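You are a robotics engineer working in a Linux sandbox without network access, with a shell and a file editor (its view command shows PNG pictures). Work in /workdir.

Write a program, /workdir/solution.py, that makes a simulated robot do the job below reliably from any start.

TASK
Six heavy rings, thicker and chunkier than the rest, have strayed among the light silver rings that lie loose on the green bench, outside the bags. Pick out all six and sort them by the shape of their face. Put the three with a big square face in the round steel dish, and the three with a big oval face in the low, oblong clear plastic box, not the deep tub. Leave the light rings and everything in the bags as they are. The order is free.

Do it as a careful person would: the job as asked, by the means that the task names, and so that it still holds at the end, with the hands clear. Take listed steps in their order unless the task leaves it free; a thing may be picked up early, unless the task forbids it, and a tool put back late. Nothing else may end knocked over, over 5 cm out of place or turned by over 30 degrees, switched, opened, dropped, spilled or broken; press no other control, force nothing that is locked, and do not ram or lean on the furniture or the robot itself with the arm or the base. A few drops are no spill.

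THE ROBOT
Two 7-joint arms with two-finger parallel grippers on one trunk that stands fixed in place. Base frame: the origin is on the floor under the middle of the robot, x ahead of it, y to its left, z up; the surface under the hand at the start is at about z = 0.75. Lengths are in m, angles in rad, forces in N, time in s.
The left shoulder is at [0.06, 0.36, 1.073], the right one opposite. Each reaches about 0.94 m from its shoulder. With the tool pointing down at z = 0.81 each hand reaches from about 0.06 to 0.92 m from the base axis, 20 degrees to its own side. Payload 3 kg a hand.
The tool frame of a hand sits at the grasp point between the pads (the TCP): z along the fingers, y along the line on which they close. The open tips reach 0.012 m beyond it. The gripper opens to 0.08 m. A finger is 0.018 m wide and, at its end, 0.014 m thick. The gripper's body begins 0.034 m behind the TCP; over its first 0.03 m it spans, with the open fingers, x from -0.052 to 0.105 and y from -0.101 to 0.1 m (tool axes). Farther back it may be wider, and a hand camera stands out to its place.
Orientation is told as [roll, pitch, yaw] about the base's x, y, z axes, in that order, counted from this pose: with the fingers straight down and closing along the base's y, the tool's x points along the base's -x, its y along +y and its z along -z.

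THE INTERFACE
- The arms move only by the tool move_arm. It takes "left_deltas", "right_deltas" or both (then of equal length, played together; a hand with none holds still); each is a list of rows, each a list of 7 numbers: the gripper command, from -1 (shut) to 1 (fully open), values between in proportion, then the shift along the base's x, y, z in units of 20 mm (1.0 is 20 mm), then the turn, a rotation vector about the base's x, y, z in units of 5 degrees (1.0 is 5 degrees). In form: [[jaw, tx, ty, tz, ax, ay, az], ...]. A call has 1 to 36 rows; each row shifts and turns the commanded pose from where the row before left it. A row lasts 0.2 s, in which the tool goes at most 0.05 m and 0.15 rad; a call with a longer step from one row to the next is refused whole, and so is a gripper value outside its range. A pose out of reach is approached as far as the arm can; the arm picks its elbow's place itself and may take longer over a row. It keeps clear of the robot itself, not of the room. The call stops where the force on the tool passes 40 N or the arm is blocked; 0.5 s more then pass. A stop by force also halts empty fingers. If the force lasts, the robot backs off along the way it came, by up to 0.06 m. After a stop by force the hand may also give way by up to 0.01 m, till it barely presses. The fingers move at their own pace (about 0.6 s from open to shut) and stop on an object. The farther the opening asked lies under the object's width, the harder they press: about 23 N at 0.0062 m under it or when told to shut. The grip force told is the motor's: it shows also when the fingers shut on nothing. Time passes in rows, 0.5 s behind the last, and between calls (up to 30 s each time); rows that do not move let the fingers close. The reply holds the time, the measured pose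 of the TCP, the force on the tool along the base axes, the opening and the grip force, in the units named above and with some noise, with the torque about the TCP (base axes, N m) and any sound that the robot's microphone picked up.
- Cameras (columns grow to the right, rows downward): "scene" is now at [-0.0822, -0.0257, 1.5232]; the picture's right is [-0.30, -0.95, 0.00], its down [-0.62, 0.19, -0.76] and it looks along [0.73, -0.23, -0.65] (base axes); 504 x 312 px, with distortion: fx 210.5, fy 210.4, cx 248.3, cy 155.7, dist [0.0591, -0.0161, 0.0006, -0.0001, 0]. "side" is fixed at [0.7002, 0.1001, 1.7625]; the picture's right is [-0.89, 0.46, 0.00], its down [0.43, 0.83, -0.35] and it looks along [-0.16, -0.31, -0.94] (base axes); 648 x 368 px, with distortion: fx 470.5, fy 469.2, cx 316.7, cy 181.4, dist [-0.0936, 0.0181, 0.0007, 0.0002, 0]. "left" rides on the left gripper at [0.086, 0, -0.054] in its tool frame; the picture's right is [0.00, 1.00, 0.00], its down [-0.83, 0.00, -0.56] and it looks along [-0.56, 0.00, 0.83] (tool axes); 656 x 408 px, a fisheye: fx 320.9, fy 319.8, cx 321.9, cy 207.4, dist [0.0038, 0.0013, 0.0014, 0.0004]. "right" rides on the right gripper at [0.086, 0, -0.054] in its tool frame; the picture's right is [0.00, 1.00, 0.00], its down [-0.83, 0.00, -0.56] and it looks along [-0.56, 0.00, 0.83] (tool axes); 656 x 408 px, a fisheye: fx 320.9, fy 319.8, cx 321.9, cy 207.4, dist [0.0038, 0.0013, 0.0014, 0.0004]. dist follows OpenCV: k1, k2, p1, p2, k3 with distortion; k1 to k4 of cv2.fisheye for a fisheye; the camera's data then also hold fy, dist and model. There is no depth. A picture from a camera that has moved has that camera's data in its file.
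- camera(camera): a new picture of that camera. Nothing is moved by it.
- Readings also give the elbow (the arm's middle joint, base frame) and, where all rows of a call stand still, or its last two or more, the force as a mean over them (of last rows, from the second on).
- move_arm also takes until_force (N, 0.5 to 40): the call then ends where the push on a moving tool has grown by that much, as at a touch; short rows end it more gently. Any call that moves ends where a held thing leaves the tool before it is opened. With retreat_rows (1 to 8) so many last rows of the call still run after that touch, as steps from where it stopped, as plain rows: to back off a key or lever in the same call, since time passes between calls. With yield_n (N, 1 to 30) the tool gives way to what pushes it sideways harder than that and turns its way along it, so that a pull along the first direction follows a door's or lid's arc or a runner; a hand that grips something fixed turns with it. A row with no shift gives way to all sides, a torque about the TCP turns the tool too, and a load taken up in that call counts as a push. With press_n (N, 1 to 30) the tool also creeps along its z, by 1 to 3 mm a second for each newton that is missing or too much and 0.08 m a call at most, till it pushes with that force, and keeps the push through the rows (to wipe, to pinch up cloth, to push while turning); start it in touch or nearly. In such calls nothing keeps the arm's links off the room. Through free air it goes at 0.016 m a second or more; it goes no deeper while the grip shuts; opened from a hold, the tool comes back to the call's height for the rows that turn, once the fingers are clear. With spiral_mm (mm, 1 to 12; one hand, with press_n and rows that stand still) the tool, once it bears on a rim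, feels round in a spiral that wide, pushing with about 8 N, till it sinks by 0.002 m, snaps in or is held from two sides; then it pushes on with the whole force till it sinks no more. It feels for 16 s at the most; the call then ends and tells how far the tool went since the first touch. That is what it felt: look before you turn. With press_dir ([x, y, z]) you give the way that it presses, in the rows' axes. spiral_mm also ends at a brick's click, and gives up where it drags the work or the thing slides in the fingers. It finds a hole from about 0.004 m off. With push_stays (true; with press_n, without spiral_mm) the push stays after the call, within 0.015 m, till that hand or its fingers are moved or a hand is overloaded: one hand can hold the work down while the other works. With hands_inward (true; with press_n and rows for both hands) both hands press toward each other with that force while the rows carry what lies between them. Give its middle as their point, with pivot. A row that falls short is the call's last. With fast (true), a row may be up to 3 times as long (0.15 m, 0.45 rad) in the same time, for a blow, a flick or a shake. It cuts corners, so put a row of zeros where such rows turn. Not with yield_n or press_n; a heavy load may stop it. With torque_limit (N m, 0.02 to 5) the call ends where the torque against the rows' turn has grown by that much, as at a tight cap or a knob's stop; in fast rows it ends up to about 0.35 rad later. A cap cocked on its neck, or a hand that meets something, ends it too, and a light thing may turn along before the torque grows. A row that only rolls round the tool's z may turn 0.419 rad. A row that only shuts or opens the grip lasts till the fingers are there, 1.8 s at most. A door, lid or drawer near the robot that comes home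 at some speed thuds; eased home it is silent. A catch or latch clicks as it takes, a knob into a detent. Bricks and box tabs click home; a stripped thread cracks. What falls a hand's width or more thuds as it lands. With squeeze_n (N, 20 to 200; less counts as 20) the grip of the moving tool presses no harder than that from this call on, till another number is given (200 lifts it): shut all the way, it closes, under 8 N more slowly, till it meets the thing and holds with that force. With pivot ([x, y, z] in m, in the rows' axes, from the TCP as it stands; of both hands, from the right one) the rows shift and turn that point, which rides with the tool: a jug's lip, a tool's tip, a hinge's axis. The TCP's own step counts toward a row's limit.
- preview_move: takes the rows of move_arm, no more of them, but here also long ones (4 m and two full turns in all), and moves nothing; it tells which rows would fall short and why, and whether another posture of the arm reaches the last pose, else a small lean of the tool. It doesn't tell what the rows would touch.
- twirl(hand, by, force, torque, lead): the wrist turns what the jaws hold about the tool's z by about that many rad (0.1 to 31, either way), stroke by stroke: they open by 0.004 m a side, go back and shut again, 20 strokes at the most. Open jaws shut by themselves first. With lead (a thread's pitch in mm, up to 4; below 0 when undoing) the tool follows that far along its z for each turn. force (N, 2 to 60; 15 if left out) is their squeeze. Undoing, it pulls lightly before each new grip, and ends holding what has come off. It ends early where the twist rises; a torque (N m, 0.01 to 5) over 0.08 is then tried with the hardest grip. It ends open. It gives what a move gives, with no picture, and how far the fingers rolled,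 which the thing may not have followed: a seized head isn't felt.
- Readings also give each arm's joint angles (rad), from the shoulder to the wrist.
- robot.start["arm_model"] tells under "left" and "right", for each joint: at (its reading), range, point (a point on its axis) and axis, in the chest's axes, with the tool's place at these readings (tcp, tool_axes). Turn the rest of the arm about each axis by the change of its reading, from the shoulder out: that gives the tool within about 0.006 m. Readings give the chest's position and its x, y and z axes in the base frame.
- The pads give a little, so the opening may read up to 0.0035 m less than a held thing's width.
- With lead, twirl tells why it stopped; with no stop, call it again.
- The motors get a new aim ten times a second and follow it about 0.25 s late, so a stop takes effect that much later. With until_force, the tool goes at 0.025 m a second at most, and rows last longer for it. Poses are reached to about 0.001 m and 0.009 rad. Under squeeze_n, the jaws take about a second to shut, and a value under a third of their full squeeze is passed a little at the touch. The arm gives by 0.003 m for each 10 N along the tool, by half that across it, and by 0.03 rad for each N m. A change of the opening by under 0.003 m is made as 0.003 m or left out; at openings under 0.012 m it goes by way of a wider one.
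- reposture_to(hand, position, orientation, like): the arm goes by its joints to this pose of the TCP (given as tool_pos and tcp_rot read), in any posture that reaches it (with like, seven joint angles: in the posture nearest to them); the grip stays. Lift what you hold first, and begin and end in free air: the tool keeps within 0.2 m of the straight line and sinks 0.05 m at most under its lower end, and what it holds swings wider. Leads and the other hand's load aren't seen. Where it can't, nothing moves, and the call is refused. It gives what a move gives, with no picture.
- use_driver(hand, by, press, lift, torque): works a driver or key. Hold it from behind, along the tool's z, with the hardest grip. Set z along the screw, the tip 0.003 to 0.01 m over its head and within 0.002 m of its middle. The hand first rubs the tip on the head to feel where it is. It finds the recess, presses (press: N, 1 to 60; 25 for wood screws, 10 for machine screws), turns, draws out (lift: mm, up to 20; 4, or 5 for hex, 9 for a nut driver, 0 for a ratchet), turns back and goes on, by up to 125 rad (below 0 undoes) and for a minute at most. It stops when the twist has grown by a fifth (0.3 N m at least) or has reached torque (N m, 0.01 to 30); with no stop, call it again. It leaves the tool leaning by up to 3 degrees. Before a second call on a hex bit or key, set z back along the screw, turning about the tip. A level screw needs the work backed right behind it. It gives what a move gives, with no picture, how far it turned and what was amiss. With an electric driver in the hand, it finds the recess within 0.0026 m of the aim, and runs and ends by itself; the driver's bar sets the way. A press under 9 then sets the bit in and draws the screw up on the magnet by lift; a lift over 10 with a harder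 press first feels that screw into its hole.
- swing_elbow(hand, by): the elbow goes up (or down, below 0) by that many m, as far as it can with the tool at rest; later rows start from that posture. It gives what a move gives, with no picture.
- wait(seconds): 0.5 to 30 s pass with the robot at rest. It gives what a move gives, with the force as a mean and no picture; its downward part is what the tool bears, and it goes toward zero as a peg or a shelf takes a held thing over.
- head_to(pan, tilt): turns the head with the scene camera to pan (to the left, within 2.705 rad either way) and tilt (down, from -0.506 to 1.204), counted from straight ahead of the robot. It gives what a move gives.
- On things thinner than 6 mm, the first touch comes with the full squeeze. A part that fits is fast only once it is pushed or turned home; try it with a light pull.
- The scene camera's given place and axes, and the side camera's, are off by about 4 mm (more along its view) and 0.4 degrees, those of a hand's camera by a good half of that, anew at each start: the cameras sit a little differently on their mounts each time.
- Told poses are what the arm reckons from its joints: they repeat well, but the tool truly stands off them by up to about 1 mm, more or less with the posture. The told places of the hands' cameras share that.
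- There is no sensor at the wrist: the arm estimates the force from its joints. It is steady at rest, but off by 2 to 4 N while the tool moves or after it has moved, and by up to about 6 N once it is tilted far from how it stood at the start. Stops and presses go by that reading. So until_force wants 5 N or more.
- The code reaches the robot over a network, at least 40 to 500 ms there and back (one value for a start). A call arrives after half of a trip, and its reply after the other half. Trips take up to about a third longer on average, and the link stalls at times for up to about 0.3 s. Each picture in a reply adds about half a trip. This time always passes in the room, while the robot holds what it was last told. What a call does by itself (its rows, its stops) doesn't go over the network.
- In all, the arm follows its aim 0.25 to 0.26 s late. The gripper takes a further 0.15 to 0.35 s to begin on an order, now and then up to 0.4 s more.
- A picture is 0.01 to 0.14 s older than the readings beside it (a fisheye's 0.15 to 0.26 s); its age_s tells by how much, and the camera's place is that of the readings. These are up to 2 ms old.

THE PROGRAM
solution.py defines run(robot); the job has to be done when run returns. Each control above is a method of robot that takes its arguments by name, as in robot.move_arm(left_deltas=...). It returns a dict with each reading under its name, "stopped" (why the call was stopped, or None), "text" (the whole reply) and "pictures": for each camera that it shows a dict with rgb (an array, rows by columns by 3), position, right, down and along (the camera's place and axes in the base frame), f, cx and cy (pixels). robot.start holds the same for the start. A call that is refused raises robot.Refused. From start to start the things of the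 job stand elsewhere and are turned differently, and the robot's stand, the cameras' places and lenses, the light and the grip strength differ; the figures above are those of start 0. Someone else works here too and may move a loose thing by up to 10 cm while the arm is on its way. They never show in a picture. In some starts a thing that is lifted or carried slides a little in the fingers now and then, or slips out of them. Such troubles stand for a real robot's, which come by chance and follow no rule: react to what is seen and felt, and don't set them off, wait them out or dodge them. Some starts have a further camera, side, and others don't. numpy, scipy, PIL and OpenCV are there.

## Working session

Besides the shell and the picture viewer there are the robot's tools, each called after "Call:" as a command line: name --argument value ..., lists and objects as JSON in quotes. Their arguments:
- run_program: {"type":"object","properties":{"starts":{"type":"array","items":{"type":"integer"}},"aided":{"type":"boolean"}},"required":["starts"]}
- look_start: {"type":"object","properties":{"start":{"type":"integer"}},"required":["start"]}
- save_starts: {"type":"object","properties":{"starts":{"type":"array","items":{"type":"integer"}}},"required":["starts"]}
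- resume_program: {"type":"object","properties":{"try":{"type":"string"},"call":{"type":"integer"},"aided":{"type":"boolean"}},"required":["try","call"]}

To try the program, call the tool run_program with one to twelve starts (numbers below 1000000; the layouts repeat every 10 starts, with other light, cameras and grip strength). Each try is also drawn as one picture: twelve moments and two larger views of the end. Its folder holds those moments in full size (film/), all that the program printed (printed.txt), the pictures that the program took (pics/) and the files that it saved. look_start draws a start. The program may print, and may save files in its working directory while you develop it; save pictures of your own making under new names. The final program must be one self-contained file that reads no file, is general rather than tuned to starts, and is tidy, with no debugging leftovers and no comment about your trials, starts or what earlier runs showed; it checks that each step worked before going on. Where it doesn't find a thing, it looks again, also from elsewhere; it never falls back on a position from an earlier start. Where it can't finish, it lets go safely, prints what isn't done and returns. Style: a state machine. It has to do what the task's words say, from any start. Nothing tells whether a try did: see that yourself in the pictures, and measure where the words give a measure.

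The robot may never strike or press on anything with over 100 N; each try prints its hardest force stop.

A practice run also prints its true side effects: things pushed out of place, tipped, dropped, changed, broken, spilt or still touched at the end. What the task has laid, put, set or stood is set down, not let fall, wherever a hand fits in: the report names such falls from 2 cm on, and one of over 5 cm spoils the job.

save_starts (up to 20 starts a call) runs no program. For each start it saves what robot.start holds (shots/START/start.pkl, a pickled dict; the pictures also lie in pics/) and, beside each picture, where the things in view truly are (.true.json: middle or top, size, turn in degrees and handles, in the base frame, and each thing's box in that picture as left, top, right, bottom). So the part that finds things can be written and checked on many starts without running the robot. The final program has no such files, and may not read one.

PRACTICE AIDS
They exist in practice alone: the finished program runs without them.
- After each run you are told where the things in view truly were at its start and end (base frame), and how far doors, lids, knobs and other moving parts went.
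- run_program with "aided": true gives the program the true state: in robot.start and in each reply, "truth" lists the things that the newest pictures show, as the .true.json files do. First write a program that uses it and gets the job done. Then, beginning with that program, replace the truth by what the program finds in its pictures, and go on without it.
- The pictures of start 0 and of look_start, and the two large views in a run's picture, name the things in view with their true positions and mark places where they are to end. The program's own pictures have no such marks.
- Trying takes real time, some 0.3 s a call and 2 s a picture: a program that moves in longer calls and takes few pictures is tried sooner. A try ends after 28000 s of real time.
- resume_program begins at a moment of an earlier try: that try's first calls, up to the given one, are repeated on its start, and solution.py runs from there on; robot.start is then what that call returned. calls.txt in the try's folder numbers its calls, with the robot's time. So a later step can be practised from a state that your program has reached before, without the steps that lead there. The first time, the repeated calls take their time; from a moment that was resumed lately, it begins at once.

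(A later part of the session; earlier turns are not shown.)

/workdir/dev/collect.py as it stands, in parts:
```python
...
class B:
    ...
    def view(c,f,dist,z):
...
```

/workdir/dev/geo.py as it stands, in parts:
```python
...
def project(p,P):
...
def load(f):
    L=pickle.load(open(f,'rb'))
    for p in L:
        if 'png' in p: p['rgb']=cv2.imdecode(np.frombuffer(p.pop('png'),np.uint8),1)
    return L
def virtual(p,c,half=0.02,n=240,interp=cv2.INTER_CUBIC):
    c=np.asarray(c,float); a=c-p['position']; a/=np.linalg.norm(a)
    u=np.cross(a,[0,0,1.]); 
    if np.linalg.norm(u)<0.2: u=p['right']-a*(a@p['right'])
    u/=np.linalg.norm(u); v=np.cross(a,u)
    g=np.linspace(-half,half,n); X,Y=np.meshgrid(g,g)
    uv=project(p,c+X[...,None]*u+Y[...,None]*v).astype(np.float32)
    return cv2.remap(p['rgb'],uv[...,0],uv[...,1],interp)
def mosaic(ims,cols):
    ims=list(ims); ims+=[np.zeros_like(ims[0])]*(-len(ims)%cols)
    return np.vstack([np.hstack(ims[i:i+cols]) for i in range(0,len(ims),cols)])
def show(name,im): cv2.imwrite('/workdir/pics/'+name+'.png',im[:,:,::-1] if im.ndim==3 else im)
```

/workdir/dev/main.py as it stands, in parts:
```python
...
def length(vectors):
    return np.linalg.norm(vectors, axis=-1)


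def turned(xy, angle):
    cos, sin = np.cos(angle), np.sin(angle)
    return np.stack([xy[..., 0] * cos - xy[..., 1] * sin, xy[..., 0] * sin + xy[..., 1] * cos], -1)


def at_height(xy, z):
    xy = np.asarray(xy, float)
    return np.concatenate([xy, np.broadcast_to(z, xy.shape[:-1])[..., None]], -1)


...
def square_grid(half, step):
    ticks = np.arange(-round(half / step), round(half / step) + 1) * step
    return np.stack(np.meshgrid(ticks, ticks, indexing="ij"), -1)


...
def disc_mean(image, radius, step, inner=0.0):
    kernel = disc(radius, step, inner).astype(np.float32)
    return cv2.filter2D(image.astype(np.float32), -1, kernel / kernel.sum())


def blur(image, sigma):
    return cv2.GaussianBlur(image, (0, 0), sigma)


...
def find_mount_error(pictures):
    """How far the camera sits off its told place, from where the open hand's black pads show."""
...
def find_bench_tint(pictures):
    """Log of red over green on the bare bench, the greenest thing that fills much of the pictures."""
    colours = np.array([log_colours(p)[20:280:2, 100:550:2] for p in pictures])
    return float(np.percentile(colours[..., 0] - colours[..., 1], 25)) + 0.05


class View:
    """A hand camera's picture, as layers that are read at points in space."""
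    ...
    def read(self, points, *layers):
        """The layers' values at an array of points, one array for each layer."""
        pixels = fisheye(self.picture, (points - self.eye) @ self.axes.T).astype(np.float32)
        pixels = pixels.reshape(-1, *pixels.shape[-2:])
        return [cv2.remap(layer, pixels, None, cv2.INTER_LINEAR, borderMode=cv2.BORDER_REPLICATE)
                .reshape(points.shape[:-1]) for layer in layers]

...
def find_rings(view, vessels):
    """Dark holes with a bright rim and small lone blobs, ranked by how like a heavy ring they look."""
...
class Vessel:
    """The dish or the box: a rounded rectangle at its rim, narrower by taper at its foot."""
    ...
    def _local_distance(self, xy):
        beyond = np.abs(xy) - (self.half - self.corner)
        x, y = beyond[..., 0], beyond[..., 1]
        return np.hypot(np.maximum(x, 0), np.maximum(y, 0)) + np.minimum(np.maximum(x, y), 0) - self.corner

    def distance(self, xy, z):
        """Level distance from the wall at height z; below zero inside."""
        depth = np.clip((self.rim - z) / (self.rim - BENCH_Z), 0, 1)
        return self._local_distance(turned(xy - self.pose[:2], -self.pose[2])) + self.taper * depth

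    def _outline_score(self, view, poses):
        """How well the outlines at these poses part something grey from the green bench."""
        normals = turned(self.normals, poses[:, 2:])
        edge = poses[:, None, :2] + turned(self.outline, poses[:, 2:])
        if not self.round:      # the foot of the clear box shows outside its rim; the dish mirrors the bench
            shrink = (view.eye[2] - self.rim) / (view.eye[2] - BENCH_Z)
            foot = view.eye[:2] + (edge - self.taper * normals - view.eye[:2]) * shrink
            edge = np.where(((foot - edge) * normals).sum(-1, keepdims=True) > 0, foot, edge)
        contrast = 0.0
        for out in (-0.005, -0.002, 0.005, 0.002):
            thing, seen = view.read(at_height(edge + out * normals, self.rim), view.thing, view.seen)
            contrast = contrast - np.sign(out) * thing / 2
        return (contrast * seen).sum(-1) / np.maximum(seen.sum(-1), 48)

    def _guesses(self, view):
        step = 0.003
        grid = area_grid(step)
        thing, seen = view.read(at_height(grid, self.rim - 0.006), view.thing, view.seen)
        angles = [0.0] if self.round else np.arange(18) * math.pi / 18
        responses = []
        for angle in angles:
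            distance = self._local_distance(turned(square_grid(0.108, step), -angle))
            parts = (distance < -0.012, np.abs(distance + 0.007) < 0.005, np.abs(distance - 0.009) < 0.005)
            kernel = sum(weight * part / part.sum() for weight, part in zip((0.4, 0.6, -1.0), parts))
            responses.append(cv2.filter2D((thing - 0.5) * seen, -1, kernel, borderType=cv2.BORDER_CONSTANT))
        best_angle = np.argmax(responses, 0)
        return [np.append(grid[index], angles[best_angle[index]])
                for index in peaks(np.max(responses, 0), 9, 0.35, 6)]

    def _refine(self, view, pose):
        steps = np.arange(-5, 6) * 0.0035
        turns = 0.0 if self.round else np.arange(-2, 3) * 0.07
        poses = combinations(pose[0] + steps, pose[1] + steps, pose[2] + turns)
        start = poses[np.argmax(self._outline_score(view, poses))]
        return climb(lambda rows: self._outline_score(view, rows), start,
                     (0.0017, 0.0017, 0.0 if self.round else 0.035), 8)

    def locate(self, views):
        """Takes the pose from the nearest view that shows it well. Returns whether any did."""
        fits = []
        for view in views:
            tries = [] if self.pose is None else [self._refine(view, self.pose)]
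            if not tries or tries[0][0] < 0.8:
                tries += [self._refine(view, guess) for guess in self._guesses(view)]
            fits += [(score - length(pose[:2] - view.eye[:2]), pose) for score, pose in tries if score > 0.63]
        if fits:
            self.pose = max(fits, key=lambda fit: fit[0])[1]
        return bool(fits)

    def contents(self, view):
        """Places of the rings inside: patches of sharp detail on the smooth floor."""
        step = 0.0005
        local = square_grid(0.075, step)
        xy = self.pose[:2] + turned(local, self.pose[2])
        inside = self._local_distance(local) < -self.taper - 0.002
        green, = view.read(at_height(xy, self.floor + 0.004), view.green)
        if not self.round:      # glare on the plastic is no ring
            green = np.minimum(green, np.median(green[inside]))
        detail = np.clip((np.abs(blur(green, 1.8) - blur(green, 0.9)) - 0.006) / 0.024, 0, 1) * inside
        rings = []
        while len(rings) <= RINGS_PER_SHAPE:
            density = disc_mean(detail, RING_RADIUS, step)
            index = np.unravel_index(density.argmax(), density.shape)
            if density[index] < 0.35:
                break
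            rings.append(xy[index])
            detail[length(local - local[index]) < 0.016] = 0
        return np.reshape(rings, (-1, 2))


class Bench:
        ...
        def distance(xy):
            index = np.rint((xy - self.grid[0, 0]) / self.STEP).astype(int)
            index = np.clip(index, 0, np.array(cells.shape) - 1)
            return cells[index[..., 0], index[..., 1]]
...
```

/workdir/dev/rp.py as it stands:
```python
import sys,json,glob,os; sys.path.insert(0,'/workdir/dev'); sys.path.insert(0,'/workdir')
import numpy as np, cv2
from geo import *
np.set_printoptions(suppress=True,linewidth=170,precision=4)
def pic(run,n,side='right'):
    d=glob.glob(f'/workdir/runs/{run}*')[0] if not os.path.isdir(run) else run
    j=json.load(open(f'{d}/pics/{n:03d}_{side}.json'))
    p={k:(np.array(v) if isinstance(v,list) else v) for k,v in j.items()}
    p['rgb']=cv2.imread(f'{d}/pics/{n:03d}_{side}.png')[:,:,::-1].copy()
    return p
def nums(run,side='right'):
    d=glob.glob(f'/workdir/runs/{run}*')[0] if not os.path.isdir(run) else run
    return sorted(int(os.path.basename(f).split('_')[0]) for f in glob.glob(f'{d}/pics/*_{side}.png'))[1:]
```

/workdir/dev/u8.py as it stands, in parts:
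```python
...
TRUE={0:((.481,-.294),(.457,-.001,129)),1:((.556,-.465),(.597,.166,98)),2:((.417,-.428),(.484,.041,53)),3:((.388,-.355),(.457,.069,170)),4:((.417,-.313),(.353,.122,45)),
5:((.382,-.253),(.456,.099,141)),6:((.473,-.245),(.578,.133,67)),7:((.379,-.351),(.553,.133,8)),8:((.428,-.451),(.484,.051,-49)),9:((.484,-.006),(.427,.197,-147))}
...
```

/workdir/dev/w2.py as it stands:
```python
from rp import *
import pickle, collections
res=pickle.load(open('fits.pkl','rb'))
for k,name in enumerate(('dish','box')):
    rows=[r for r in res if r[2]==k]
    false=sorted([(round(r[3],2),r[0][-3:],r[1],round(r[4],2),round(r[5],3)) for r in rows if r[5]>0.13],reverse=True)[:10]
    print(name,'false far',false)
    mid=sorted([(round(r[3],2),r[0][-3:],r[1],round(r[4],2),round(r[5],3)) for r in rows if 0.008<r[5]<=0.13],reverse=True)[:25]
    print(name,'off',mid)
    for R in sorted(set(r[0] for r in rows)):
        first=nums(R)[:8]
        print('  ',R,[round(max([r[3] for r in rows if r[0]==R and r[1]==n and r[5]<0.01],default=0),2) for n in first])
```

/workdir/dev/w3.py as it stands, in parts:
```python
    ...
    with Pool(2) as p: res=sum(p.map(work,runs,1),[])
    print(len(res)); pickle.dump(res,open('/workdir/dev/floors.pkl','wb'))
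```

View /workdir/pics/w4.png

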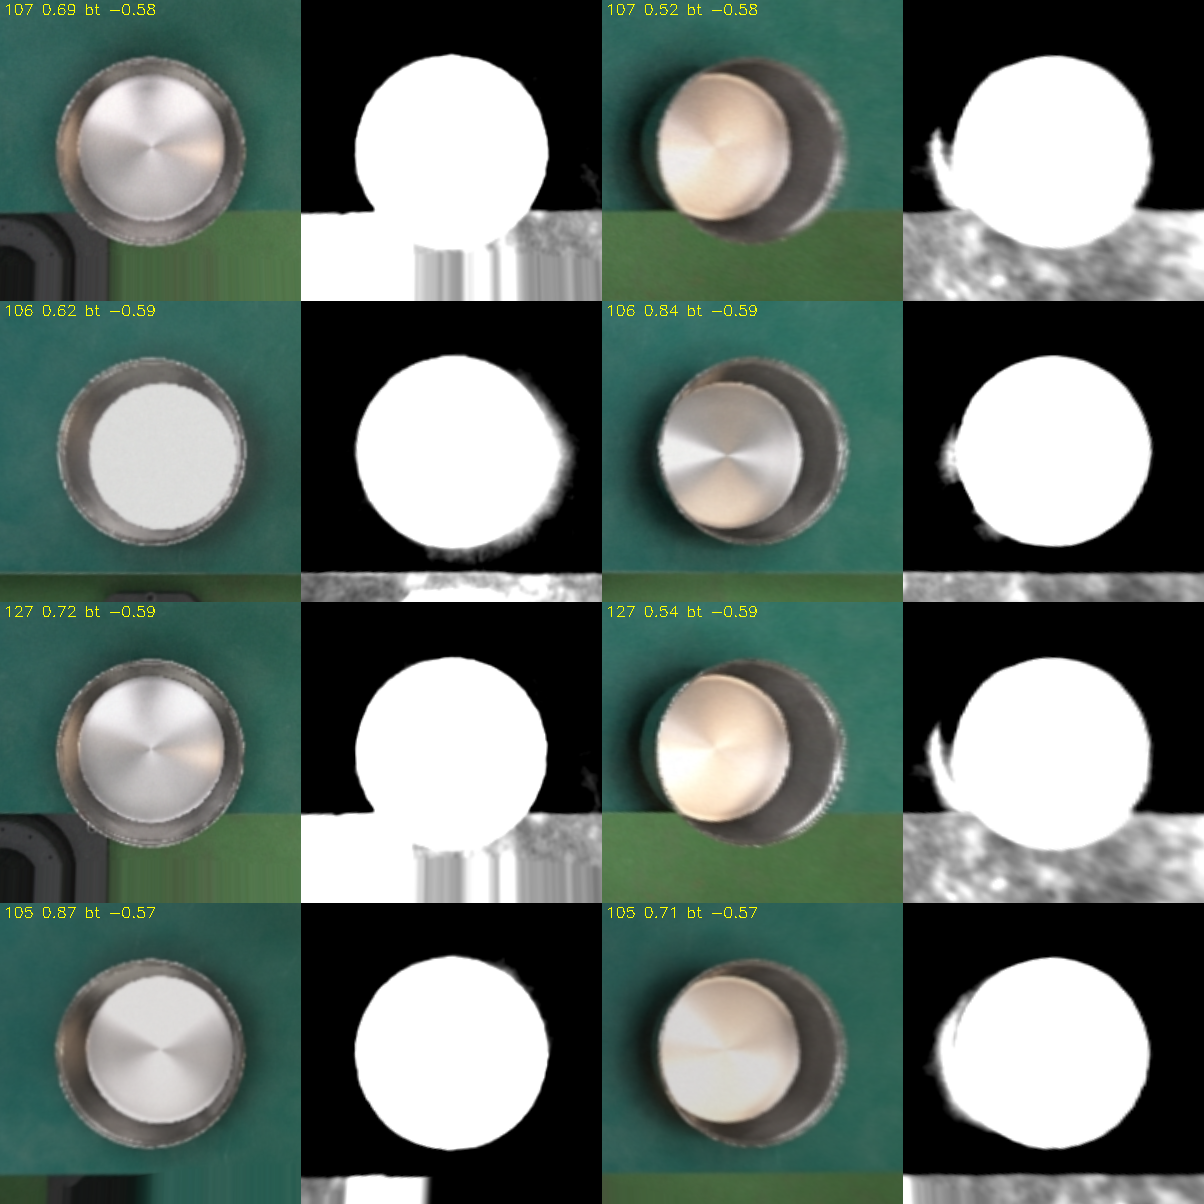

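```bash
cd /workdir/dev; cat > w5.py <<'E'
from rp import *
import main as S, pickle
from u8 import TRUE
from multiprocessing import Pool
cv2.setNumThreads(1)
class V2(S.Vessel):
    def _outline_score(self, view, poses):
        normals = S.turned(self.normals, poses[:, 2:])
        edge = poses[:, None, :2] + S.turned(self.outline, poses[:, 2:])
        if not self.round:
            shrink = (view.eye[2] - self.rim) / (view.eye[2] - S.BENCH_Z)
            foot = view.eye[:2] + (edge - self.taper * normals - view.eye[:2]) * shrink
            edge = np.where(((foot - edge) * normals).sum(-1, keepdims=True) > 0, foot, edge)
        steps=np.array([-0.005,-0.002,0.002,0.005])[:,None,None,None]
        thing,red,seen=view.read(S.at_height(edge+steps*normals,self.rim),view.thing,view.red,view.seen)
        contrast=(thing[0]+thing[1]-thing[2]-thing[3])/2
        br=np.clip((red[1]-red[2]-0.1)/0.3,0,1)*thing[1]*thing[0]
        contrast=np.maximum(contrast,br) if self.round else np.where(thing[3]>0.5,np.maximum(contrast,br),contrast)
        seen=seen.min(0)
        return (contrast*seen).sum(-1)/np.maximum(seen.sum(-1),48)
def work(R):
    N=nums(R); N=N[:8]+N[8:100:2]; P=[pic(R,n) for n in N]
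    me=S.find_mount_error(P[:5]); bt=S.find_bench_tint(P[:5]); out=[]
    ves=[V2("dish", (0.076, 0.076), 0.076, 0.018, 0.7915, 0.764),V2("box", (0.081, 0.045), 0.026, 0.012, 0.81, 0.754)]
    for n,p in zip(N,P):
        v=S.View(p,me,bt,0.08)
        for k,ve in enumerate(ves):
            t=TRUE[int(R[-1])][k]
            for g in ve._guesses(v):
                sc,po=ve._refine(v,g)
                if sc>0.45:
                    edge=po[:2]+S.turned(ve.outline,po[2])
                    seen=v.read(S.at_height(edge,ve.rim),v.seen)[0].mean()
                    out.append((R,n,k,sc,float(seen),float(np.linalg.norm(po[:2]-t[:2])),np.linalg.norm(po[:2]-v.eye[:2])/(v.eye[2]-0.78),po))
    return out
if __name__=='__main__':
    with Pool(2) as p: res=sum(p.map(work,[f'012_start{s}' for s in range(102,114)]+['013_start123','013_start127'],1),[])
    pickle.dump(res,open('/workdir/dev/fits.pkl','wb'))
E
time python3 w5.py; python3 w2.py
```

```text
dish false far [(0.61, '109', 152, 0.62, 0.321), (0.6, '106', 13, 0.72, 0.39), (0.59, '123', 327, 0.74, 0.608), (0.59, '106', 296, 0.71, 0.39), (0.58, '113', 247, 0.72, 0.61), (0.57, '123', 105, 0.74, 0.608), (0.57, '112', 13, 0.69, 0.338), (0.57, '108', 18, 0.64, 0.73), (0.57, '103', 252, 0.75, 0.608), (0.56, '123', 9, 0.72, 0.609)]
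dish off []
   012_start102 [1.0, 0.96, 0, 0, 0, 0, 0, 0]
   012_start103 [1.0, 0.98, 0, 0, 0, 0, 0, 0]
   012_start104 [1.0, 0.99, 0, 0, 0, 0, 0, 0]
   012_start105 [1.0, 1.0, 0, 0, 0, 0, 0, 0]
   012_start106 [1.0, 1.0, 0, 0, 0, 0, 0, 0]
   012_start107 [0.97, 0.81, 0, 0, 0, 0, 0, 0]
   012_start108 [1.0, 0.98, 0, 0, 0, 0, 0, 0]
   012_start109 [0.99, 1.0, 0.73, 0, 0, 0, 0, 0]
   012_start110 [1.0, 0.99, 0, 0, 0, 0, 0, 0.55]
   012_start111 [1.0, 0.96, 0, 0.64, 0.92, 0, 0.54, 0.66]
   012_start112 [1.0, 0.96, 0, 0, 0, 0, 0, 0]
   012_start113 [1.0, 0.99, 0, 0, 0, 0, 0, 0]
   013_start123 [1.0, 0.99, 0, 0, 0, 0, 0, 0]
   013_start127 [0.98, 0.83, 0, 0, 0, 0, 0, 0]
box false far [(0.64, '109', 102, 0.63, 0.776), (0.62, '109', 274, 0.7, 0.63), (0.62, '108', 210, 0.61, 0.614), (0.62, '104', 263, 0.83, 0.702), (0.61, '109', 290, 0.78, 0.77), (0.61, '104', 19, 0.81, 0.701), (0.6, '112', 274, 0.84, 0.7), (0.6, '111', 14, 0.6, 0.757), (0.6, '109', 14, 0.78, 0.77), (0.6, '103', 148, 0.5, 0.675)]
box off [(0.65, '102', 32, 0.53, 0.049), (0.64, '102', 237, 0.62, 0.051), (0.63, '106', 287, 1.0, 0.011), (0.62, '113', 91, 0.7, 0.05), (0.62, '106', 3, 1.0, 0.014), (0.62, '103', 105, 0.68, 0.028), (0.61, '123', 52, 0.66, 0.05), (0.6, '127', 9, 1.0, 0.061), (0.6, '123', 52, 0.66, 0.05), (0.6, '113', 234, 0.61, 0.052), (0.6, '113', 91, 0.69, 0.047), (0.6, '106', 52, 0.7, 0.046), (0.59, '107', 9, 1.0, 0.063), (0.58, '111', 94, 0.69, 0.048), (0.58, '107', 257, 1.0, 0.062), (0.57, '127', 288, 0.62, 0.048), (0.57, '127', 219, 0.64, 0.051), (0.57, '127', 69, 0.99, 0.062), (0.57, '108', 20, 0.27, 0.046), (0.57, '106', 108, 0.72, 0.049), (0.57, '105', 220, 0.6, 0.051), (0.57, '103', 56, 0.78, 0.048), (0.56, '127', 267, 1.0, 0.06), (0.56, '110', 91, 0.64, 0.048), (0.56, '106', 279, 0.78, 0.054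)]
   012_start102 [0.89, 0.99, 0.67, 0, 0, 0, 0, 0.65]
   012_start103 [0.85, 0.98, 0, 0, 0, 0, 0, 0]
   012_start104 [0, 0.93, 0, 0, 0, 0, 0, 0]
   012_start105 [0.82, 0.96, 0, 0, 0, 0, 0, 0]
   012_start106 [0.84, 0.96, 1.0, 0.57, 0, 0, 0, 0.98]
   012_start107 [0.73, 0.94, 0.96, 0, 0, 0, 0, 0.75]
   012_start108 [0.8, 0.99, 0.67, 0, 0, 0, 0, 0.67]
   012_start109 [0, 0.92, 0, 0, 0, 0, 0, 0]
   012_start110 [0.88, 0.98, 0, 0, 0, 0, 0, 0]
   012_start111 [0.81, 0.97, 0.94, 0, 0, 0, 0.63, 0.95]
   012_start112 [0.89, 0.99, 0.67, 0, 0, 0, 0, 0.65]
   012_start113 [0.86, 0.98, 0, 0, 0, 0, 0, 0]
   013_start123 [0.81, 0.99, 0, 0, 0, 0, 0, 0]
   013_start127 [0.68, 0.98, 0.99, 0, 0, 0, 0, 0.75]
real	1m2.976s
user	1m52.446s
sys	0m11.106s
```

```bash
cd /workdir/dev; python3 - <<'E'
import re
s=open('main.py').read()
old=s[s.index("        contrast = 0.0\n        for out in"):s.index("    def _guesses(self, view):")]
new='''        points = edge + np.multiply.outer((-0.005, -0.002, 0.002, 0.005), normals)
        thing, red, seen = view.read(at_height(points, self.rim), view.thing, view.red, view.seen)
        contrast = thing[:2].mean(0) - thing[2:].mean(0)
        if self.round:          # against its own shadow or the floor, the steel is at least the brighter
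            contrast = np.maximum(contrast, np.clip((red[1] - red[2] - 0.1) / 0.3, 0, 1) * thing[:2].prod(0))
        return (contrast * seen.min(0)).sum(-1) / np.maximum(seen.min(0).sum(-1), 48)

'''
s=s.replace(old,new)
old=s[s.index("    def locate(self, views):"):s.index("    def contents(self, view):")]
new='''    def locate(self, views):
        """Takes the pose from the nearest view that shows it well. Returns whether any did."""
        def needed(pose):       # the farther from where it stood, the better the fit has to be
            jump = np.inf if self.pose is None else length(pose[:2] - self.pose[:2])
            return np.interp(jump, (0.005, 0.04, 0.15), (0.66, 0.74, 0.78))

        fits = []
        for view in views:
            tries = [] if self.pose is None else [self._refine(view, self.pose)]
            if not tries or tries[0][0] < 0.8:
                tries += [self._refine(view, guess) for guess in self._guesses(view)]
            fits += [(score - length(pose[:2] - view.eye[:2]), pose) for score, pose in tries if score > needed(pose)]
        if fits:
            self.pose = max(fits, key=lambda fit: fit[0])[1]
        return bool(fits)

'''
s=s.replace(old,new)
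open('main.py','w').write(s)
E
cat > w6.py <<'E'
from rp import *
import main as S, pickle
from u8 import TRUE
from multiprocessing import Pool
cv2.setNumThreads(1)
def work(R):
    N=nums(R); P0=[pic(R,n) for n in N[:5]]
    me=S.find_mount_error(P0); bt=S.find_bench_tint(P0); out=[]
    ves=[S.Vessel("dish", (0.076, 0.076), 0.076, 0.018, 0.7915, 0.764),S.Vessel("box", (0.081, 0.045), 0.026, 0.012, 0.81, 0.754)]
    for k,ve in enumerate(ves):
        t=TRUE[int(R[-1])][k]; ve.pose=np.array([t[0],t[1],np.radians(t[2]) if k else 0])
    for n in N:
        j=json.load(open(f'/workdir/runs/{R}/pics/{n:03d}_right.json')); pos=np.array(j['position']); al=np.array(j['along'])
        if not 0.90<pos[2]<0.93: continue
        for k,ve in enumerate(ves):
            d=ve.pose[:2]-pos[:2]
            if 0.04<np.linalg.norm(d)<0.12 and d@al[:2]/np.linalg.norm(d)/np.linalg.norm(al[:2])>0.9:
                p=pic(R,n); v=S.View(p,me,bt,0.02)
                sc,po=ve._refine(v,ve.pose)
                out.append((R,n,k,sc,np.linalg.norm(po[:2]-ve.pose[:2])))
    return out
if __name__=='__main__':
    runs=[f'012_start{s}' for s in range(102,114)]+[f'013_start{s}' for s in range(120,128)]
    with Pool(2) as p: res=sum(p.map(work,runs,1),[])
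    for k in (0,1):
        r=sorted([(round(x[3],2),x[0][-3:],x[1],round(float(x[4]),3)) for x in res if x[2]==k]); print(len(r),r[:12],np.percentile([x[0] for x in r],(10,50)),np.percentile([x[3] for x in r],(50,90,99)))
E
python3 w6.py
```

```text
240 [(0.82, '107', 126, 0.0), (0.82, '127', 609, 0.002), (0.84, '107', 136, 0.0), (0.85, '107', 198, 0.001), (0.86, '107', 129, 0.001), (0.87, '127', 313, 0.001), (0.88, '107', 89, 0.001), (0.88, '127', 651, 0.002), (0.89, '107', 99, 0.001), (0.89, '127', 258, 0.002), (0.89, '127', 326, 0.002), (0.89, '127', 436, 0.003)] [0.94 0.99] [0.001 0.002 0.003]
255 [(0.69, '124', 581, 0.003), (0.71, '104', 170, 0.002), (0.72, '104', 54, 0.001), (0.72, '124', 395, 0.003), (0.72, '124', 587, 0.001), (0.73, '104', 61, 0.002), (0.73, '124', 121, 0.002), (0.73, '124', 175, 0.002), (0.73, '124', 188, 0.001), (0.73, '124', 249, 0.001), (0.73, '124', 327, 0.002), (0.73, '124', 340, 0.001)] [0.74 0.98] [0.002 0.003 0.004]
```

```bash
cd /workdir/dev; cp main.py main_b.py; python3 - <<'E'
s=open('main.py').read()
s=s.replace('''        if self.round:          # against its own shadow or the floor, the steel is at least the brighter
            contrast = np.maximum(contrast, np.clip((red[1] - red[2] - 0.1) / 0.3, 0, 1) * thing[:2].prod(0))
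''','''        brighter = np.clip((red[1] - red[2] - 0.1) / 0.3, 0, 1) * thing[:2].prod(0)
        contrast = np.maximum(contrast, brighter)       # against a shadow or the floor, only brightness tells
''')
open('main.py','w').write(s)
E
python3 w6.py; cat > w7.py <<'E'
from rp import *
R='012_start104'
ims=[pic(R,n)['rgb'] for n in (54,170)]
show('w7',np.hstack(ims))
E
python3 w7.py
```

```text
240 [(0.82, '107', 126, 0.0), (0.82, '127', 609, 0.002), (0.84, '107', 136, 0.0), (0.85, '107', 198, 0.001), (0.86, '107', 129, 0.001), (0.87, '127', 313, 0.001), (0.88, '107', 89, 0.001), (0.88, '127', 651, 0.002), (0.89, '107', 99, 0.001), (0.89, '127', 258, 0.002), (0.89, '127', 326, 0.002), (0.89, '127', 436, 0.003)] [0.94 0.99] [0.001 0.002 0.003]
255 [(0.91, '127', 177, 0.001), (0.92, '127', 660, 0.001), (0.93, '107', 244, 0.003), (0.94, '111', 214, 0.002), (0.95, '107', 54, 0.001), (0.95, '110', 235, 0.003), (0.96, '103', 169, 0.003), (0.96, '104', 241, 0.003), (0.96, '105', 166, 0.002), (0.96, '105', 220, 0.003), (0.96, '111', 178, 0.002), (0.96, '121', 541, 0.002)] [0.97 1.  ] [0.002 0.003 0.004]
```

View /workdir/pics/w7.png

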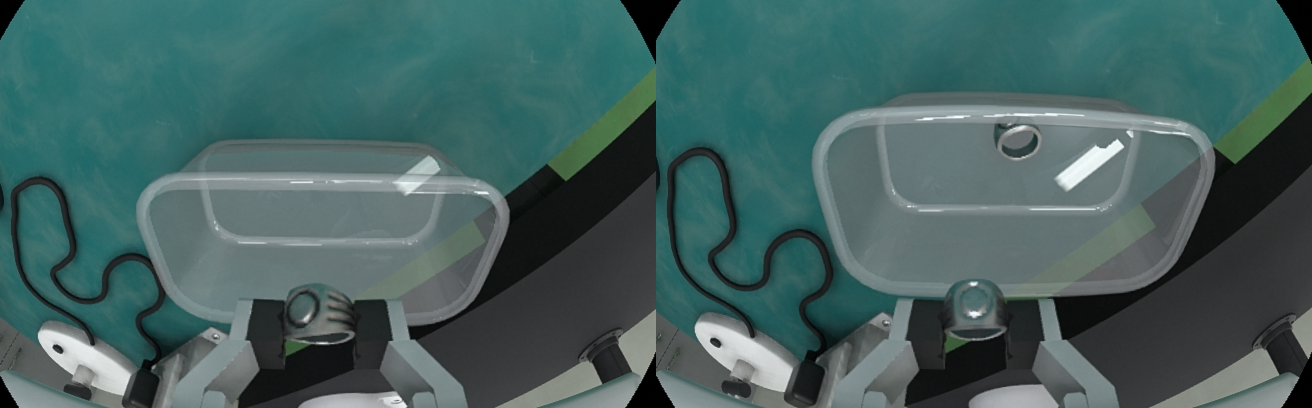

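```bash
cd /workdir/dev; sed -i 's/ves=\[V2("dish"/ves=[S.Vessel("dish"/; s/,V2("box"/,S.Vessel("box"/; s/N=N\[:8\]+N\[8:100:2\]/N=N[:110]/' w5.py; time python3 w5.py; python3 w2.py | cut -c1-600
```

```text
dish false far [(0.61, '109', 152, 0.62, 0.321), (0.6, '106', 13, 0.72, 0.39), (0.59, '123', 327, 0.74, 0.608), (0.59, '123', 267, 0.73, 0.609), (0.59, '106', 296, 0.71, 0.39), (0.58, '113', 247, 0.72, 0.61), (0.57, '123', 215, 0.74, 0.608), (0.57, '123', 162, 0.74, 0.609), (0.57, '123', 105, 0.74, 0.608), (0.57, '112', 13, 0.69, 0.338)]
dish off []
   012_start102 [1.0, 0.96, 0, 0, 0, 0, 0, 0]
   012_start103 [1.0, 0.98, 0, 0, 0, 0, 0, 0]
   012_start104 [1.0, 0.99, 0, 0, 0, 0, 0, 0]
   012_start105 [1.0, 1.0, 0, 0, 0, 0, 0, 0]
   012_start106 [1.0, 1.0, 0, 0, 0, 0, 0, 0]
   012_start107 [0.97, 0.81, 0, 0, 0, 0, 0, 0]
   012_start108 [1.0, 0.98, 0, 0, 0, 0, 0, 0]
   012_start109 [0.99, 1.0, 0.73, 0, 0, 0, 0, 0]
   012_start110 [1.0, 0.99, 0, 0, 0, 0, 0, 0.55]
   012_start111 [1.0, 0.96, 0, 0.64, 0.92, 0, 0.54, 0.66]
   012_start112 [1.0, 0.96, 0, 0, 0, 0, 0, 0]
   012_start113 [1.0, 0.99, 0, 0, 0, 0, 0, 0]
   013_start123 [1.0, 0.99, 0, 0, 0, 0, 0, 0]
   013_start127 [0.98, 0.83, 0, 0, 0, 0, 0, 0]
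box false far [(0.68, '105', 127, 0.21, 0.353), (0.67, '105', 267, 0.59, 0.352), (0.67, '105', 6, 0.64, 0.35), (0.67, '103', 250, 0.65, 0.374), (0.66, '113', 245, 0.58, 0.376), (0.66, '113', 6, 0.6, 0.376), (0.66, '109', 102, 0.63, 0.776), (0.66, '103', 6, 0.66, 0.374), (0.65, '123', 265, 0.57, 0.376), (0.65, '123', 213, 0.58, 0.376)]
box off [(0.73, '109', 178, 0.56, 0.055), (0.66, '106', 3, 1.0, 0.01), (0.66, '102', 32, 0.53, 0.049), (0.64, '127', 277, 0.99, 0.061), (0.64, '103', 105, 0.64, 0.02), (0.64, '102', 237, 0.62, 0.051), (0.63, '127', 9, 1.0, 0.061), (0.63, '113', 91, 0.67, 0.051), (0.63, '107', 9, 1.0, 0.063), (0.62, '127', 348, 1.0, 0.06), (0.62, '123', 52, 0.66, 0.05), (0.62, '123', 52, 0.66, 0.05), (0.62, '113', 234, 0.62, 0.051), (0.62, '107', 257, 1.0, 0.062), (0.61, '111', 271, 0.54, 0.011), (0.61, '111', 19, 0.54, 0.011), (0.61, '108', 259, 0.27, 0.046), (0.6, '127', 267, 1.0, 0.06), (0.6, '127', 208, 1.0
   012_start102 [0.9, 1.0, 0.67, 0, 0, 0, 0, 0.66]
   012_start103 [0.85, 1.0, 0, 0, 0, 0, 0, 0]
   012_start104 [0, 1.0, 0, 0, 0, 0, 0, 0]
   012_start105 [0.82, 1.0, 0, 0, 0, 0, 0, 0]
   012_start106 [0.85, 1.0, 1.0, 0.57, 0, 0, 0, 1.0]
   012_start107 [0.73, 1.0, 1.0, 0, 0, 0, 0, 0.76]
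   012_start108 [0.8, 1.0, 0.67, 0, 0, 0, 0, 0.67]
   012_start109 [0, 0.99, 0, 0, 0, 0, 0, 0]
   012_start110 [0.89, 1.0, 0, 0, 0, 0, 0, 0]
   012_start111 [0.82, 0.99, 1.0, 0, 0, 0, 0, 1.0]
   012_start112 [0.89, 1.0, 0.67, 0, 0, 0, 0, 0.66]
   012_start113 [0.86, 1.0, 0, 0, 0, 0, 0, 0]
   013_start123 [0.81, 1.0, 0, 0, 0, 0, 0, 0]
   013_start127 [0.68, 1.0, 1.0, 0, 0, 0, 0, 0.76]
real	1m47.693s
user	3m16.048s
sys	0m17.489s
```

```bash
cd /workdir/dev; python3 - <<'E'
s=open('main.py').read()
s=s.replace("return np.interp(jump, (0.005, 0.04, 0.15), (0.66, 0.74, 0.78))","return np.interp(jump, (0.005, 0.02), (0.74, 0.83))")
s=s.replace("if not tries or tries[0][0] < 0.8:","if not tries or tries[0][0] < 0.88:")
s=s.replace("# the farther from where it stood, the better the fit has to be","# away from where it stood, the fit has to be better")
open('main.py','w').write(s)
E
cat > w8.py <<'E'
from rp import *
import main as S, pickle
res=pickle.load(open('floors.pkl','rb'))
ves=[S.Vessel("dish", (0.076, 0.076), 0.076, 0.018, 0.7915, 0.764),S.Vessel("box", (0.081, 0.045), 0.026, 0.012, 0.81, 0.754)]
step=0.0005; local=S.square_grid(0.075,step)
def dens(k,green,red):
    ve=ves[k]; inside=ve._local_distance(local)<-ve.taper-0.002
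    if k: green=np.minimum(green,np.median(green[inside]))
    detail=np.clip((np.abs(S.blur(green,1.8)-S.blur(green,0.9))-0.006)/0.024,0,1)*inside
    out=[]
    for _ in range(5):
        d=S.disc_mean(detail,0.012,step); i=np.unravel_index(d.argmax(),d.shape); out.append((d[i],i)); detail[S.length(local-local[i])<0.016]=0
    return out
if __name__=='__main__':
    ims=[]
    for k in (0,1):
        al=[]
        for R,n,kk,g,r,eye in res:
            if kk!=k: continue
            g=g.astype(np.float32)
            for d,i in dens(k,g,r):
                al.append(d)
                if 0.12<d<0.42:
                    im=np.pad(np.clip(np.exp(g)-12,0,255).astype(np.uint8),45)[i[0]:i[0]+90,i[1]:i[1]+90]
                    im=np.dstack([im]*3).copy(); cv2.putText(im,f'{k} {d:.2f}',(1,10),0,0.35,(255,255,0),1); ims.append((k,d,im))
        print(k,np.histogram(al,np.arange(0,1,0.04))[0])
    ims.sort(key=lambda x:(x[0],-x[1])); print(len(ims))
    a=[x[2] for x in ims if x[0]==0][:32]; b=[x[2] for x in ims if x[0]==1][:128]
    show('w8',mosaic(a+b,16))
E
python3 w8.py
```

```text
0 [273 182 169 101  32  17   4   0   0   0   8   4   2  11  26  57  79  51  13   1   0   0   0   0]
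1 [634 129  30   0   3   3   6  12  12   3   3  12  20  42  51  57  38   9   1   0   0   0   0   0]
198
```

View /workdir/pics/w8.png

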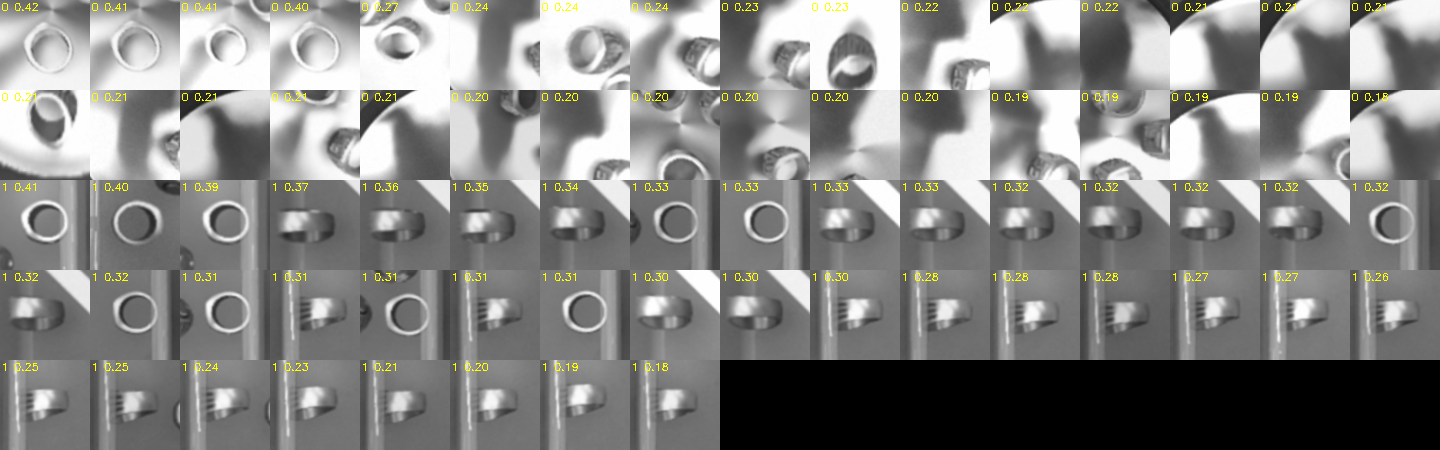

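```bash
cd /workdir/dev; cat > w9.py <<'E'
from rp import *
import main as S
R='013_start127'
N=nums(R); ims=[]
P0=[pic(R,n) for n in N[:5]]
me=S.find_mount_error(P0); bt=S.find_bench_tint(P0)
ves=[S.Vessel("dish", (0.076, 0.076), 0.076, 0.018, 0.7915, 0.764),S.Vessel("box", (0.081, 0.045), 0.026, 0.012, 0.81, 0.754)]
ves[0].pose=np.array([.379,-.351,0]); ves[1].pose=np.array([.553,.133,np.radians(8)])
T=np.array([.584,.087,.761])
print(ves[1].distance(T[:2],0.757),ves[1].distance(T[:2],0.81))
for n in N[-75:]:
    j=json.load(open(f'/workdir/runs/{R}/pics/{n:03d}_right.json')); pos=np.array(j['position'])
    if np.linalg.norm(pos[:2]-T[:2])<0.33:
        p=pic(R,n); uv=project(p,T)
        if not(10<uv[0]<640 and 10<uv[1]<330): continue
        v=S.View(p,me,bt,0.08); rs=[r for r in S.find_rings(v,ves) if np.linalg.norm(r.xy-T[:2])<0.02]
        im=virtual(p,T,0.05,200); cv2.putText(im,f'{n} {[round(r.rank,2) for r in rs]}',(3,14),0,0.5,(255,255,0),1); ims.append(im)
show('w9',mosaic(ims[:21],7))
E
python3 w9.py; grep -n DROP ../runs/013_start12*/trace.txt; cat u6.py
```

```text
0.015466697291874264 0.004866697291874264
../runs/013_start120/trace.txt:8:   DROP at [0.5826, -0.2926, 0.8559]
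../runs/013_start120/trace.txt:17:   DROP at [0.5427, -0.0353, 0.8567]
../runs/013_start120/trace.txt:44:   DROP at [0.4434, -0.0116, 0.8596]
../runs/013_start120/trace.txt:53:   DROP at [0.6415, -0.0845, 0.8537]
../runs/013_start121/trace.txt:8:   DROP at [0.6976, -0.3247, 0.8535]
../runs/013_start121/trace.txt:17:   DROP at [0.5534, -0.4478, 0.8603]
../runs/013_start121/trace.txt:26:   DROP at [0.6437, -0.202, 0.8526]
../runs/013_start121/trace.txt:34:   DROP at [0.7501, 0.0383, 0.8333]
../runs/013_start122/trace.txt:16:   DROP at [0.5881, -0.1738, 0.8528]
../runs/013_start122/trace.txt:24:   DROP at [0.5989, -0.195, 0.8326]
../runs/013_start122/trace.txt:49:   DROP at [0.593, -0.3062, 0.8556]
../runs/013_start122/trace.txt:58:   DROP at [0.5056, -0.3703, 0.8554]
../runs/013_start123/trace.txt:16:   DROP at [0.5008, -0.3057, 0.8538]
../runs/013_start123/trace.txt:25:   DROP at [0.3826, -0.3718, 0.8599]
../runs/013_start123/trace.txt:33:   DROP at [0.508, -0.3052, 0.8323]
../runs/013_start123/trace.txt:42:   DROP at [0.4271, -0.3311, 0.8578]
../runs/013_start124/trace.txt:8:   DROP at [0.4292, 0.0618, 0.8566]
../runs/013_start124/trace.txt:17:   DROP at [0.4759, -0.1946, 0.8577]
../runs/013_start124/trace.txt:26:   DROP at [0.4789, 0.0346, 0.853]
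../runs/013_start124/trace.txt:36:   DROP at [0.3636, 0.1128, 0.8549]
../runs/013_start125/trace.txt:48:   DROP at [0.4781, -0.2525, 0.8566]
../runs/013_start125/trace.txt:56:   DROP at [0.5224, -0.3005, 0.8504]
../runs/013_start125/trace.txt:65:   DROP at [0.3855, -0.2711, 0.8601]
../runs/013_start126/trace.txt:16:   DROP at [0.5025, -0.2043, 0.8587]
../runs/013_start126/trace.txt:25:   DROP at [0.6031, -0.2036, 0.852]
../runs/013_start126/trace.txt:35:   DROP at [0.4966, -0.2449, 0.8549]
../runs/013_start126/trace.txt:60:   DROP at [0.6003, -0.0689, 0.8551]
../runs/013_start127/trace.txt:8:   DROP at [0.5726, 0.095, 0.8591]
../runs/013_start127/trace.txt:17:   DROP at [0.5752, -0.3399, 0.8549]
../runs/013_start127/trace.txt:35:   DROP at [0.4524, -0.394, 0.8522]
../runs/013_start127/trace.txt:53:   DROP at [0.3886, -0.3348, 0.8603]
from rp import *
import solution as S, re, ast, math
def face_scores(view,rim):
    down, side = np.moveaxis(S.square_grid(0.012, S.FACE_PIXEL), -1, 0)
    local = np.stack([rim[2] + 0.003 + down * math.sin(S.FACE_TILT), side], -1)
    points = S.at_height(rim[:2] + S.turned(local, rim[3]), S.FACE_Z - down * math.cos(S.FACE_TILT))
    face = S.relief(view.read(points, view.red)[0])[10:-10, 10:-10]
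    return {shape:max(cv2.matchTemplate(face, S.face_pattern(shape, scale), cv2.TM_CCOEFF_NORMED).max() for scale in (0.92, 1.0, 1.08)) for shape in ("square", "oval")}
def grasps(R):
    out=[]
    for l in open(glob.glob(f'/workdir/runs/{R}*')[0]+'/trace.txt'):
        if l.startswith('GRASP'):
            m=re.search(r"\) (\(\[.*?'\w+'\))",l); out.append(ast.literal_eval(m.group(1)))
    return out
if __name__=='__main__':
  for R in sys.argv[1:]:
    R=os.path.basename(R)
    N=nums(R); P=[pic(R,n) for n in N]
    me=S.find_mount_error(P[:5]); bt=S.find_bench_tint(P[:5])
    line=[]
    for xy,rank,rim,shape in grasps(R):
        if rim is None: continue
        rim=np.array(rim); res=[]
        for n,p in zip(N,P):
            d=np.array(xy)-p['position'][:2]
            if p['position'][2]<0.893 and np.linalg.norm(d)<0.11 and abs(np.cross(d,p['along'][:2]))<0.012 and d@p['along'][:2]>0:
                v=S.View(p,me,bt,0.08); sc,r=S.fit_rim(v,rim,0.006,rim); f=face_scores(v,r)
                off=S.wrap(math.atan2(d[1],d[0])-rim[3]-math.pi)
                res.append('%d:%.2f/%.2f'%(n,f[shape],f['oval' if shape=='square' else 'square'])+('(%+.1f,%.2f)'%(off,p['position'][2]) if abs(off)>0.2 or p['position'][2]>0.856 else ''))
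        line.append(shape[0]+' '+' '.join(res))
    print(R[-3:],' | '.join(line))
```

View /workdir/pics/w9.png

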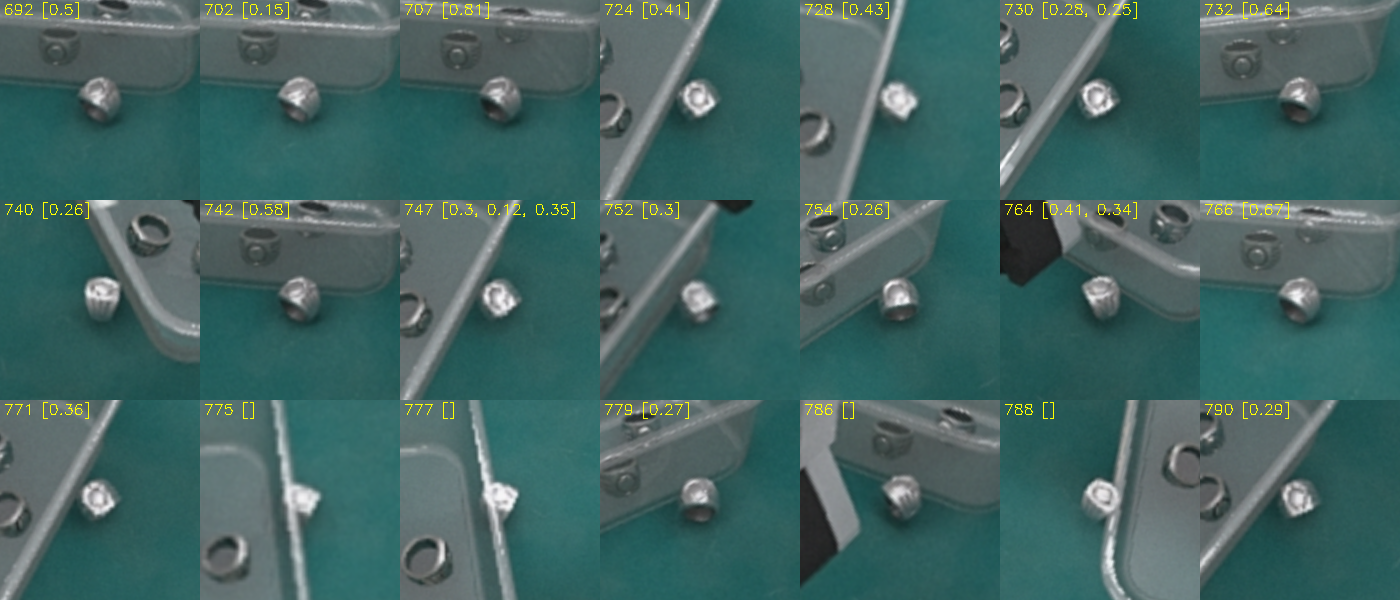

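```bash
cd /workdir; cat runs/013_start127/printed.txt; grep -n "0\.58[0-9], 0\.0[89]" runs/013_start127/trace.txt | grep -v spots | cut -c1-200 | head -30; grep -n "identify_by_place\|IDENTIFY_BY" runs/013_start12*/trace.txt | cut -c1-170 | head -30
```

```text
The oval ring slipped out of the fingers.
The square ring slipped out of the fingers.
Oval ring 1 lies in the box.
The square ring slipped out of the fingers.
Square ring 1 lies in the dish.
The square ring slipped out of the fingers.
Square ring 2 lies in the dish.
Square ring 3 lies in the dish.
Oval ring 2 lies in the box.
INSPECT: the arm can't get there.
Nothing lies where a ring was seen; looking again.
INSPECT: the arm can't get there.
Nothing lies where a ring was seen; looking again.
Nothing lies where a ring was seen; looking again.
Not done: only 2 of 3 oval rings are in the box.
112:INSPECT ('r', [0.363, -0.342, 0.855], [-0.599], [-0.137, -0.025], 0.08) ([0.582, 0.087], 0.67, None, None) [[0.379, -0.351, 0.0], [0.551, 0.135, 0.103]]
113:IDENTIFY_BY_PLACE ('r', [0.584, 0.083, 0.851], [1.902], [0.002, 0.001], 0.08) ([0.582, 0.087], 0.67, None, None) [[0.379, -0.351, 0.0], [0.554, 0.132, 0.132]]
runs/013_start121/trace.txt:76:IDENTIFY_BY_PLACE ('r', [0.555, 0.132, 0.85], [0.782], [-0.0, -0.003], 0.08) ([0.558, 0.135], 0.13, None, None) [[0.557, -0.464, 0.0], [0.5
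runs/013_start121/trace.txt:84:IDENTIFY_BY_PLACE ('l', [0.715, 0.162, 0.85], [-0.3], [0.002, -0.001], 0.08) ([0.719, 0.16], 0.16, None, None) [[0.556, -0.464, 0.0], [0.59
runs/013_start121/trace.txt:88:IDENTIFY_BY_PLACE ('r', [0.765, 0.062, 0.85], [0.543], [0.186, 0.11], 0.08) ([0.761, 0.06], 0.18, None, None) [[0.556, -0.464, 0.0], [0.595
runs/013_start127/trace.txt:77:IDENTIFY_BY_PLACE ('r', [0.595, 0.089, 0.85], [0.7], [-0.001, 0.002], 0.0798) ([0.599, 0.091], 0.28, None, None) [[0.377, -0.351, 0.0], [0.
runs/013_start127/trace.txt:81:IDENTIFY_BY_PLACE ('r', [0.575, 0.082, 0.85], [0.71], [-0.003, -0.003], 0.0798) ([0.578, 0.084], 0.7, None, None) [[0.377, -0.351, 0.0], [0
runs/013_start127/trace.txt:97:IDENTIFY_BY_PLACE ('r', [0.343, -0.285, 0.851], [0.155], [-0.001, -0.004], 0.08) ([0.347, -0.285], 0.08, None, None) [[0.379, -0.351, 0.0],
runs/013_start127/trace.txt:105:IDENTIFY_BY_PLACE ('r', [0.849, -0.097, 0.85], [0.327], [0.204, 0.074], 0.08) ([0.843, -0.099], 0.27, None, None) [[0.378, -0.351, 0.0], [
runs/013_start127/trace.txt:109:IDENTIFY_BY_PLACE ('r', [0.318, -0.307, 0.85], [0.204], [0.003, 0.005], 0.08) ([0.321, -0.306], 0.52, None, None) [[0.379, -0.35, 0.0], [0
runs/013_start127/trace.txt:113:IDENTIFY_BY_PLACE ('r', [0.584, 0.083, 0.851], [1.902], [0.002, 0.001], 0.08) ([0.582, 0.087], 0.67, None, None) [[0.379, -0.351, 0.0], [0
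runs/013_start127/trace.txt:149:IDENTIFY_BY_PLACE ('r', [0.601, 0.089, 0.85], [1.899], [-0.003, 0.002], 0.08) ([0.6, 0.093], 0.07, None, None) [[0.378, -0.351, 0.0], [0.5
runs/013_start127/trace.txt:153:IDENTIFY_BY_PLACE ('r', [0.318, -0.308, 0.851], [0.499], [-0.001, -0.003], 0.08) ([0.321, -0.306], 0.51, None, None) [[0.379, -0.35, 0.0],
runs/013_start127/trace.txt:157:IDENTIFY_BY_PLACE ('r', [0.819, -0.216, 0.851], [1.398], [0.007, -0.003], 0.08) ([0.82, -0.213], 0.54, None, None) [[0.378, -0.35, 0.0], [
runs/013_start127/trace.txt:161:IDENTIFY_BY_PLACE ('r', [0.579, 0.079, 0.85], [0.0], [-0.004, -0.004], 0.08) ([0.584, 0.079], 0.42, None, None) [[0.378, -0.35, 0.0], [0.5
```

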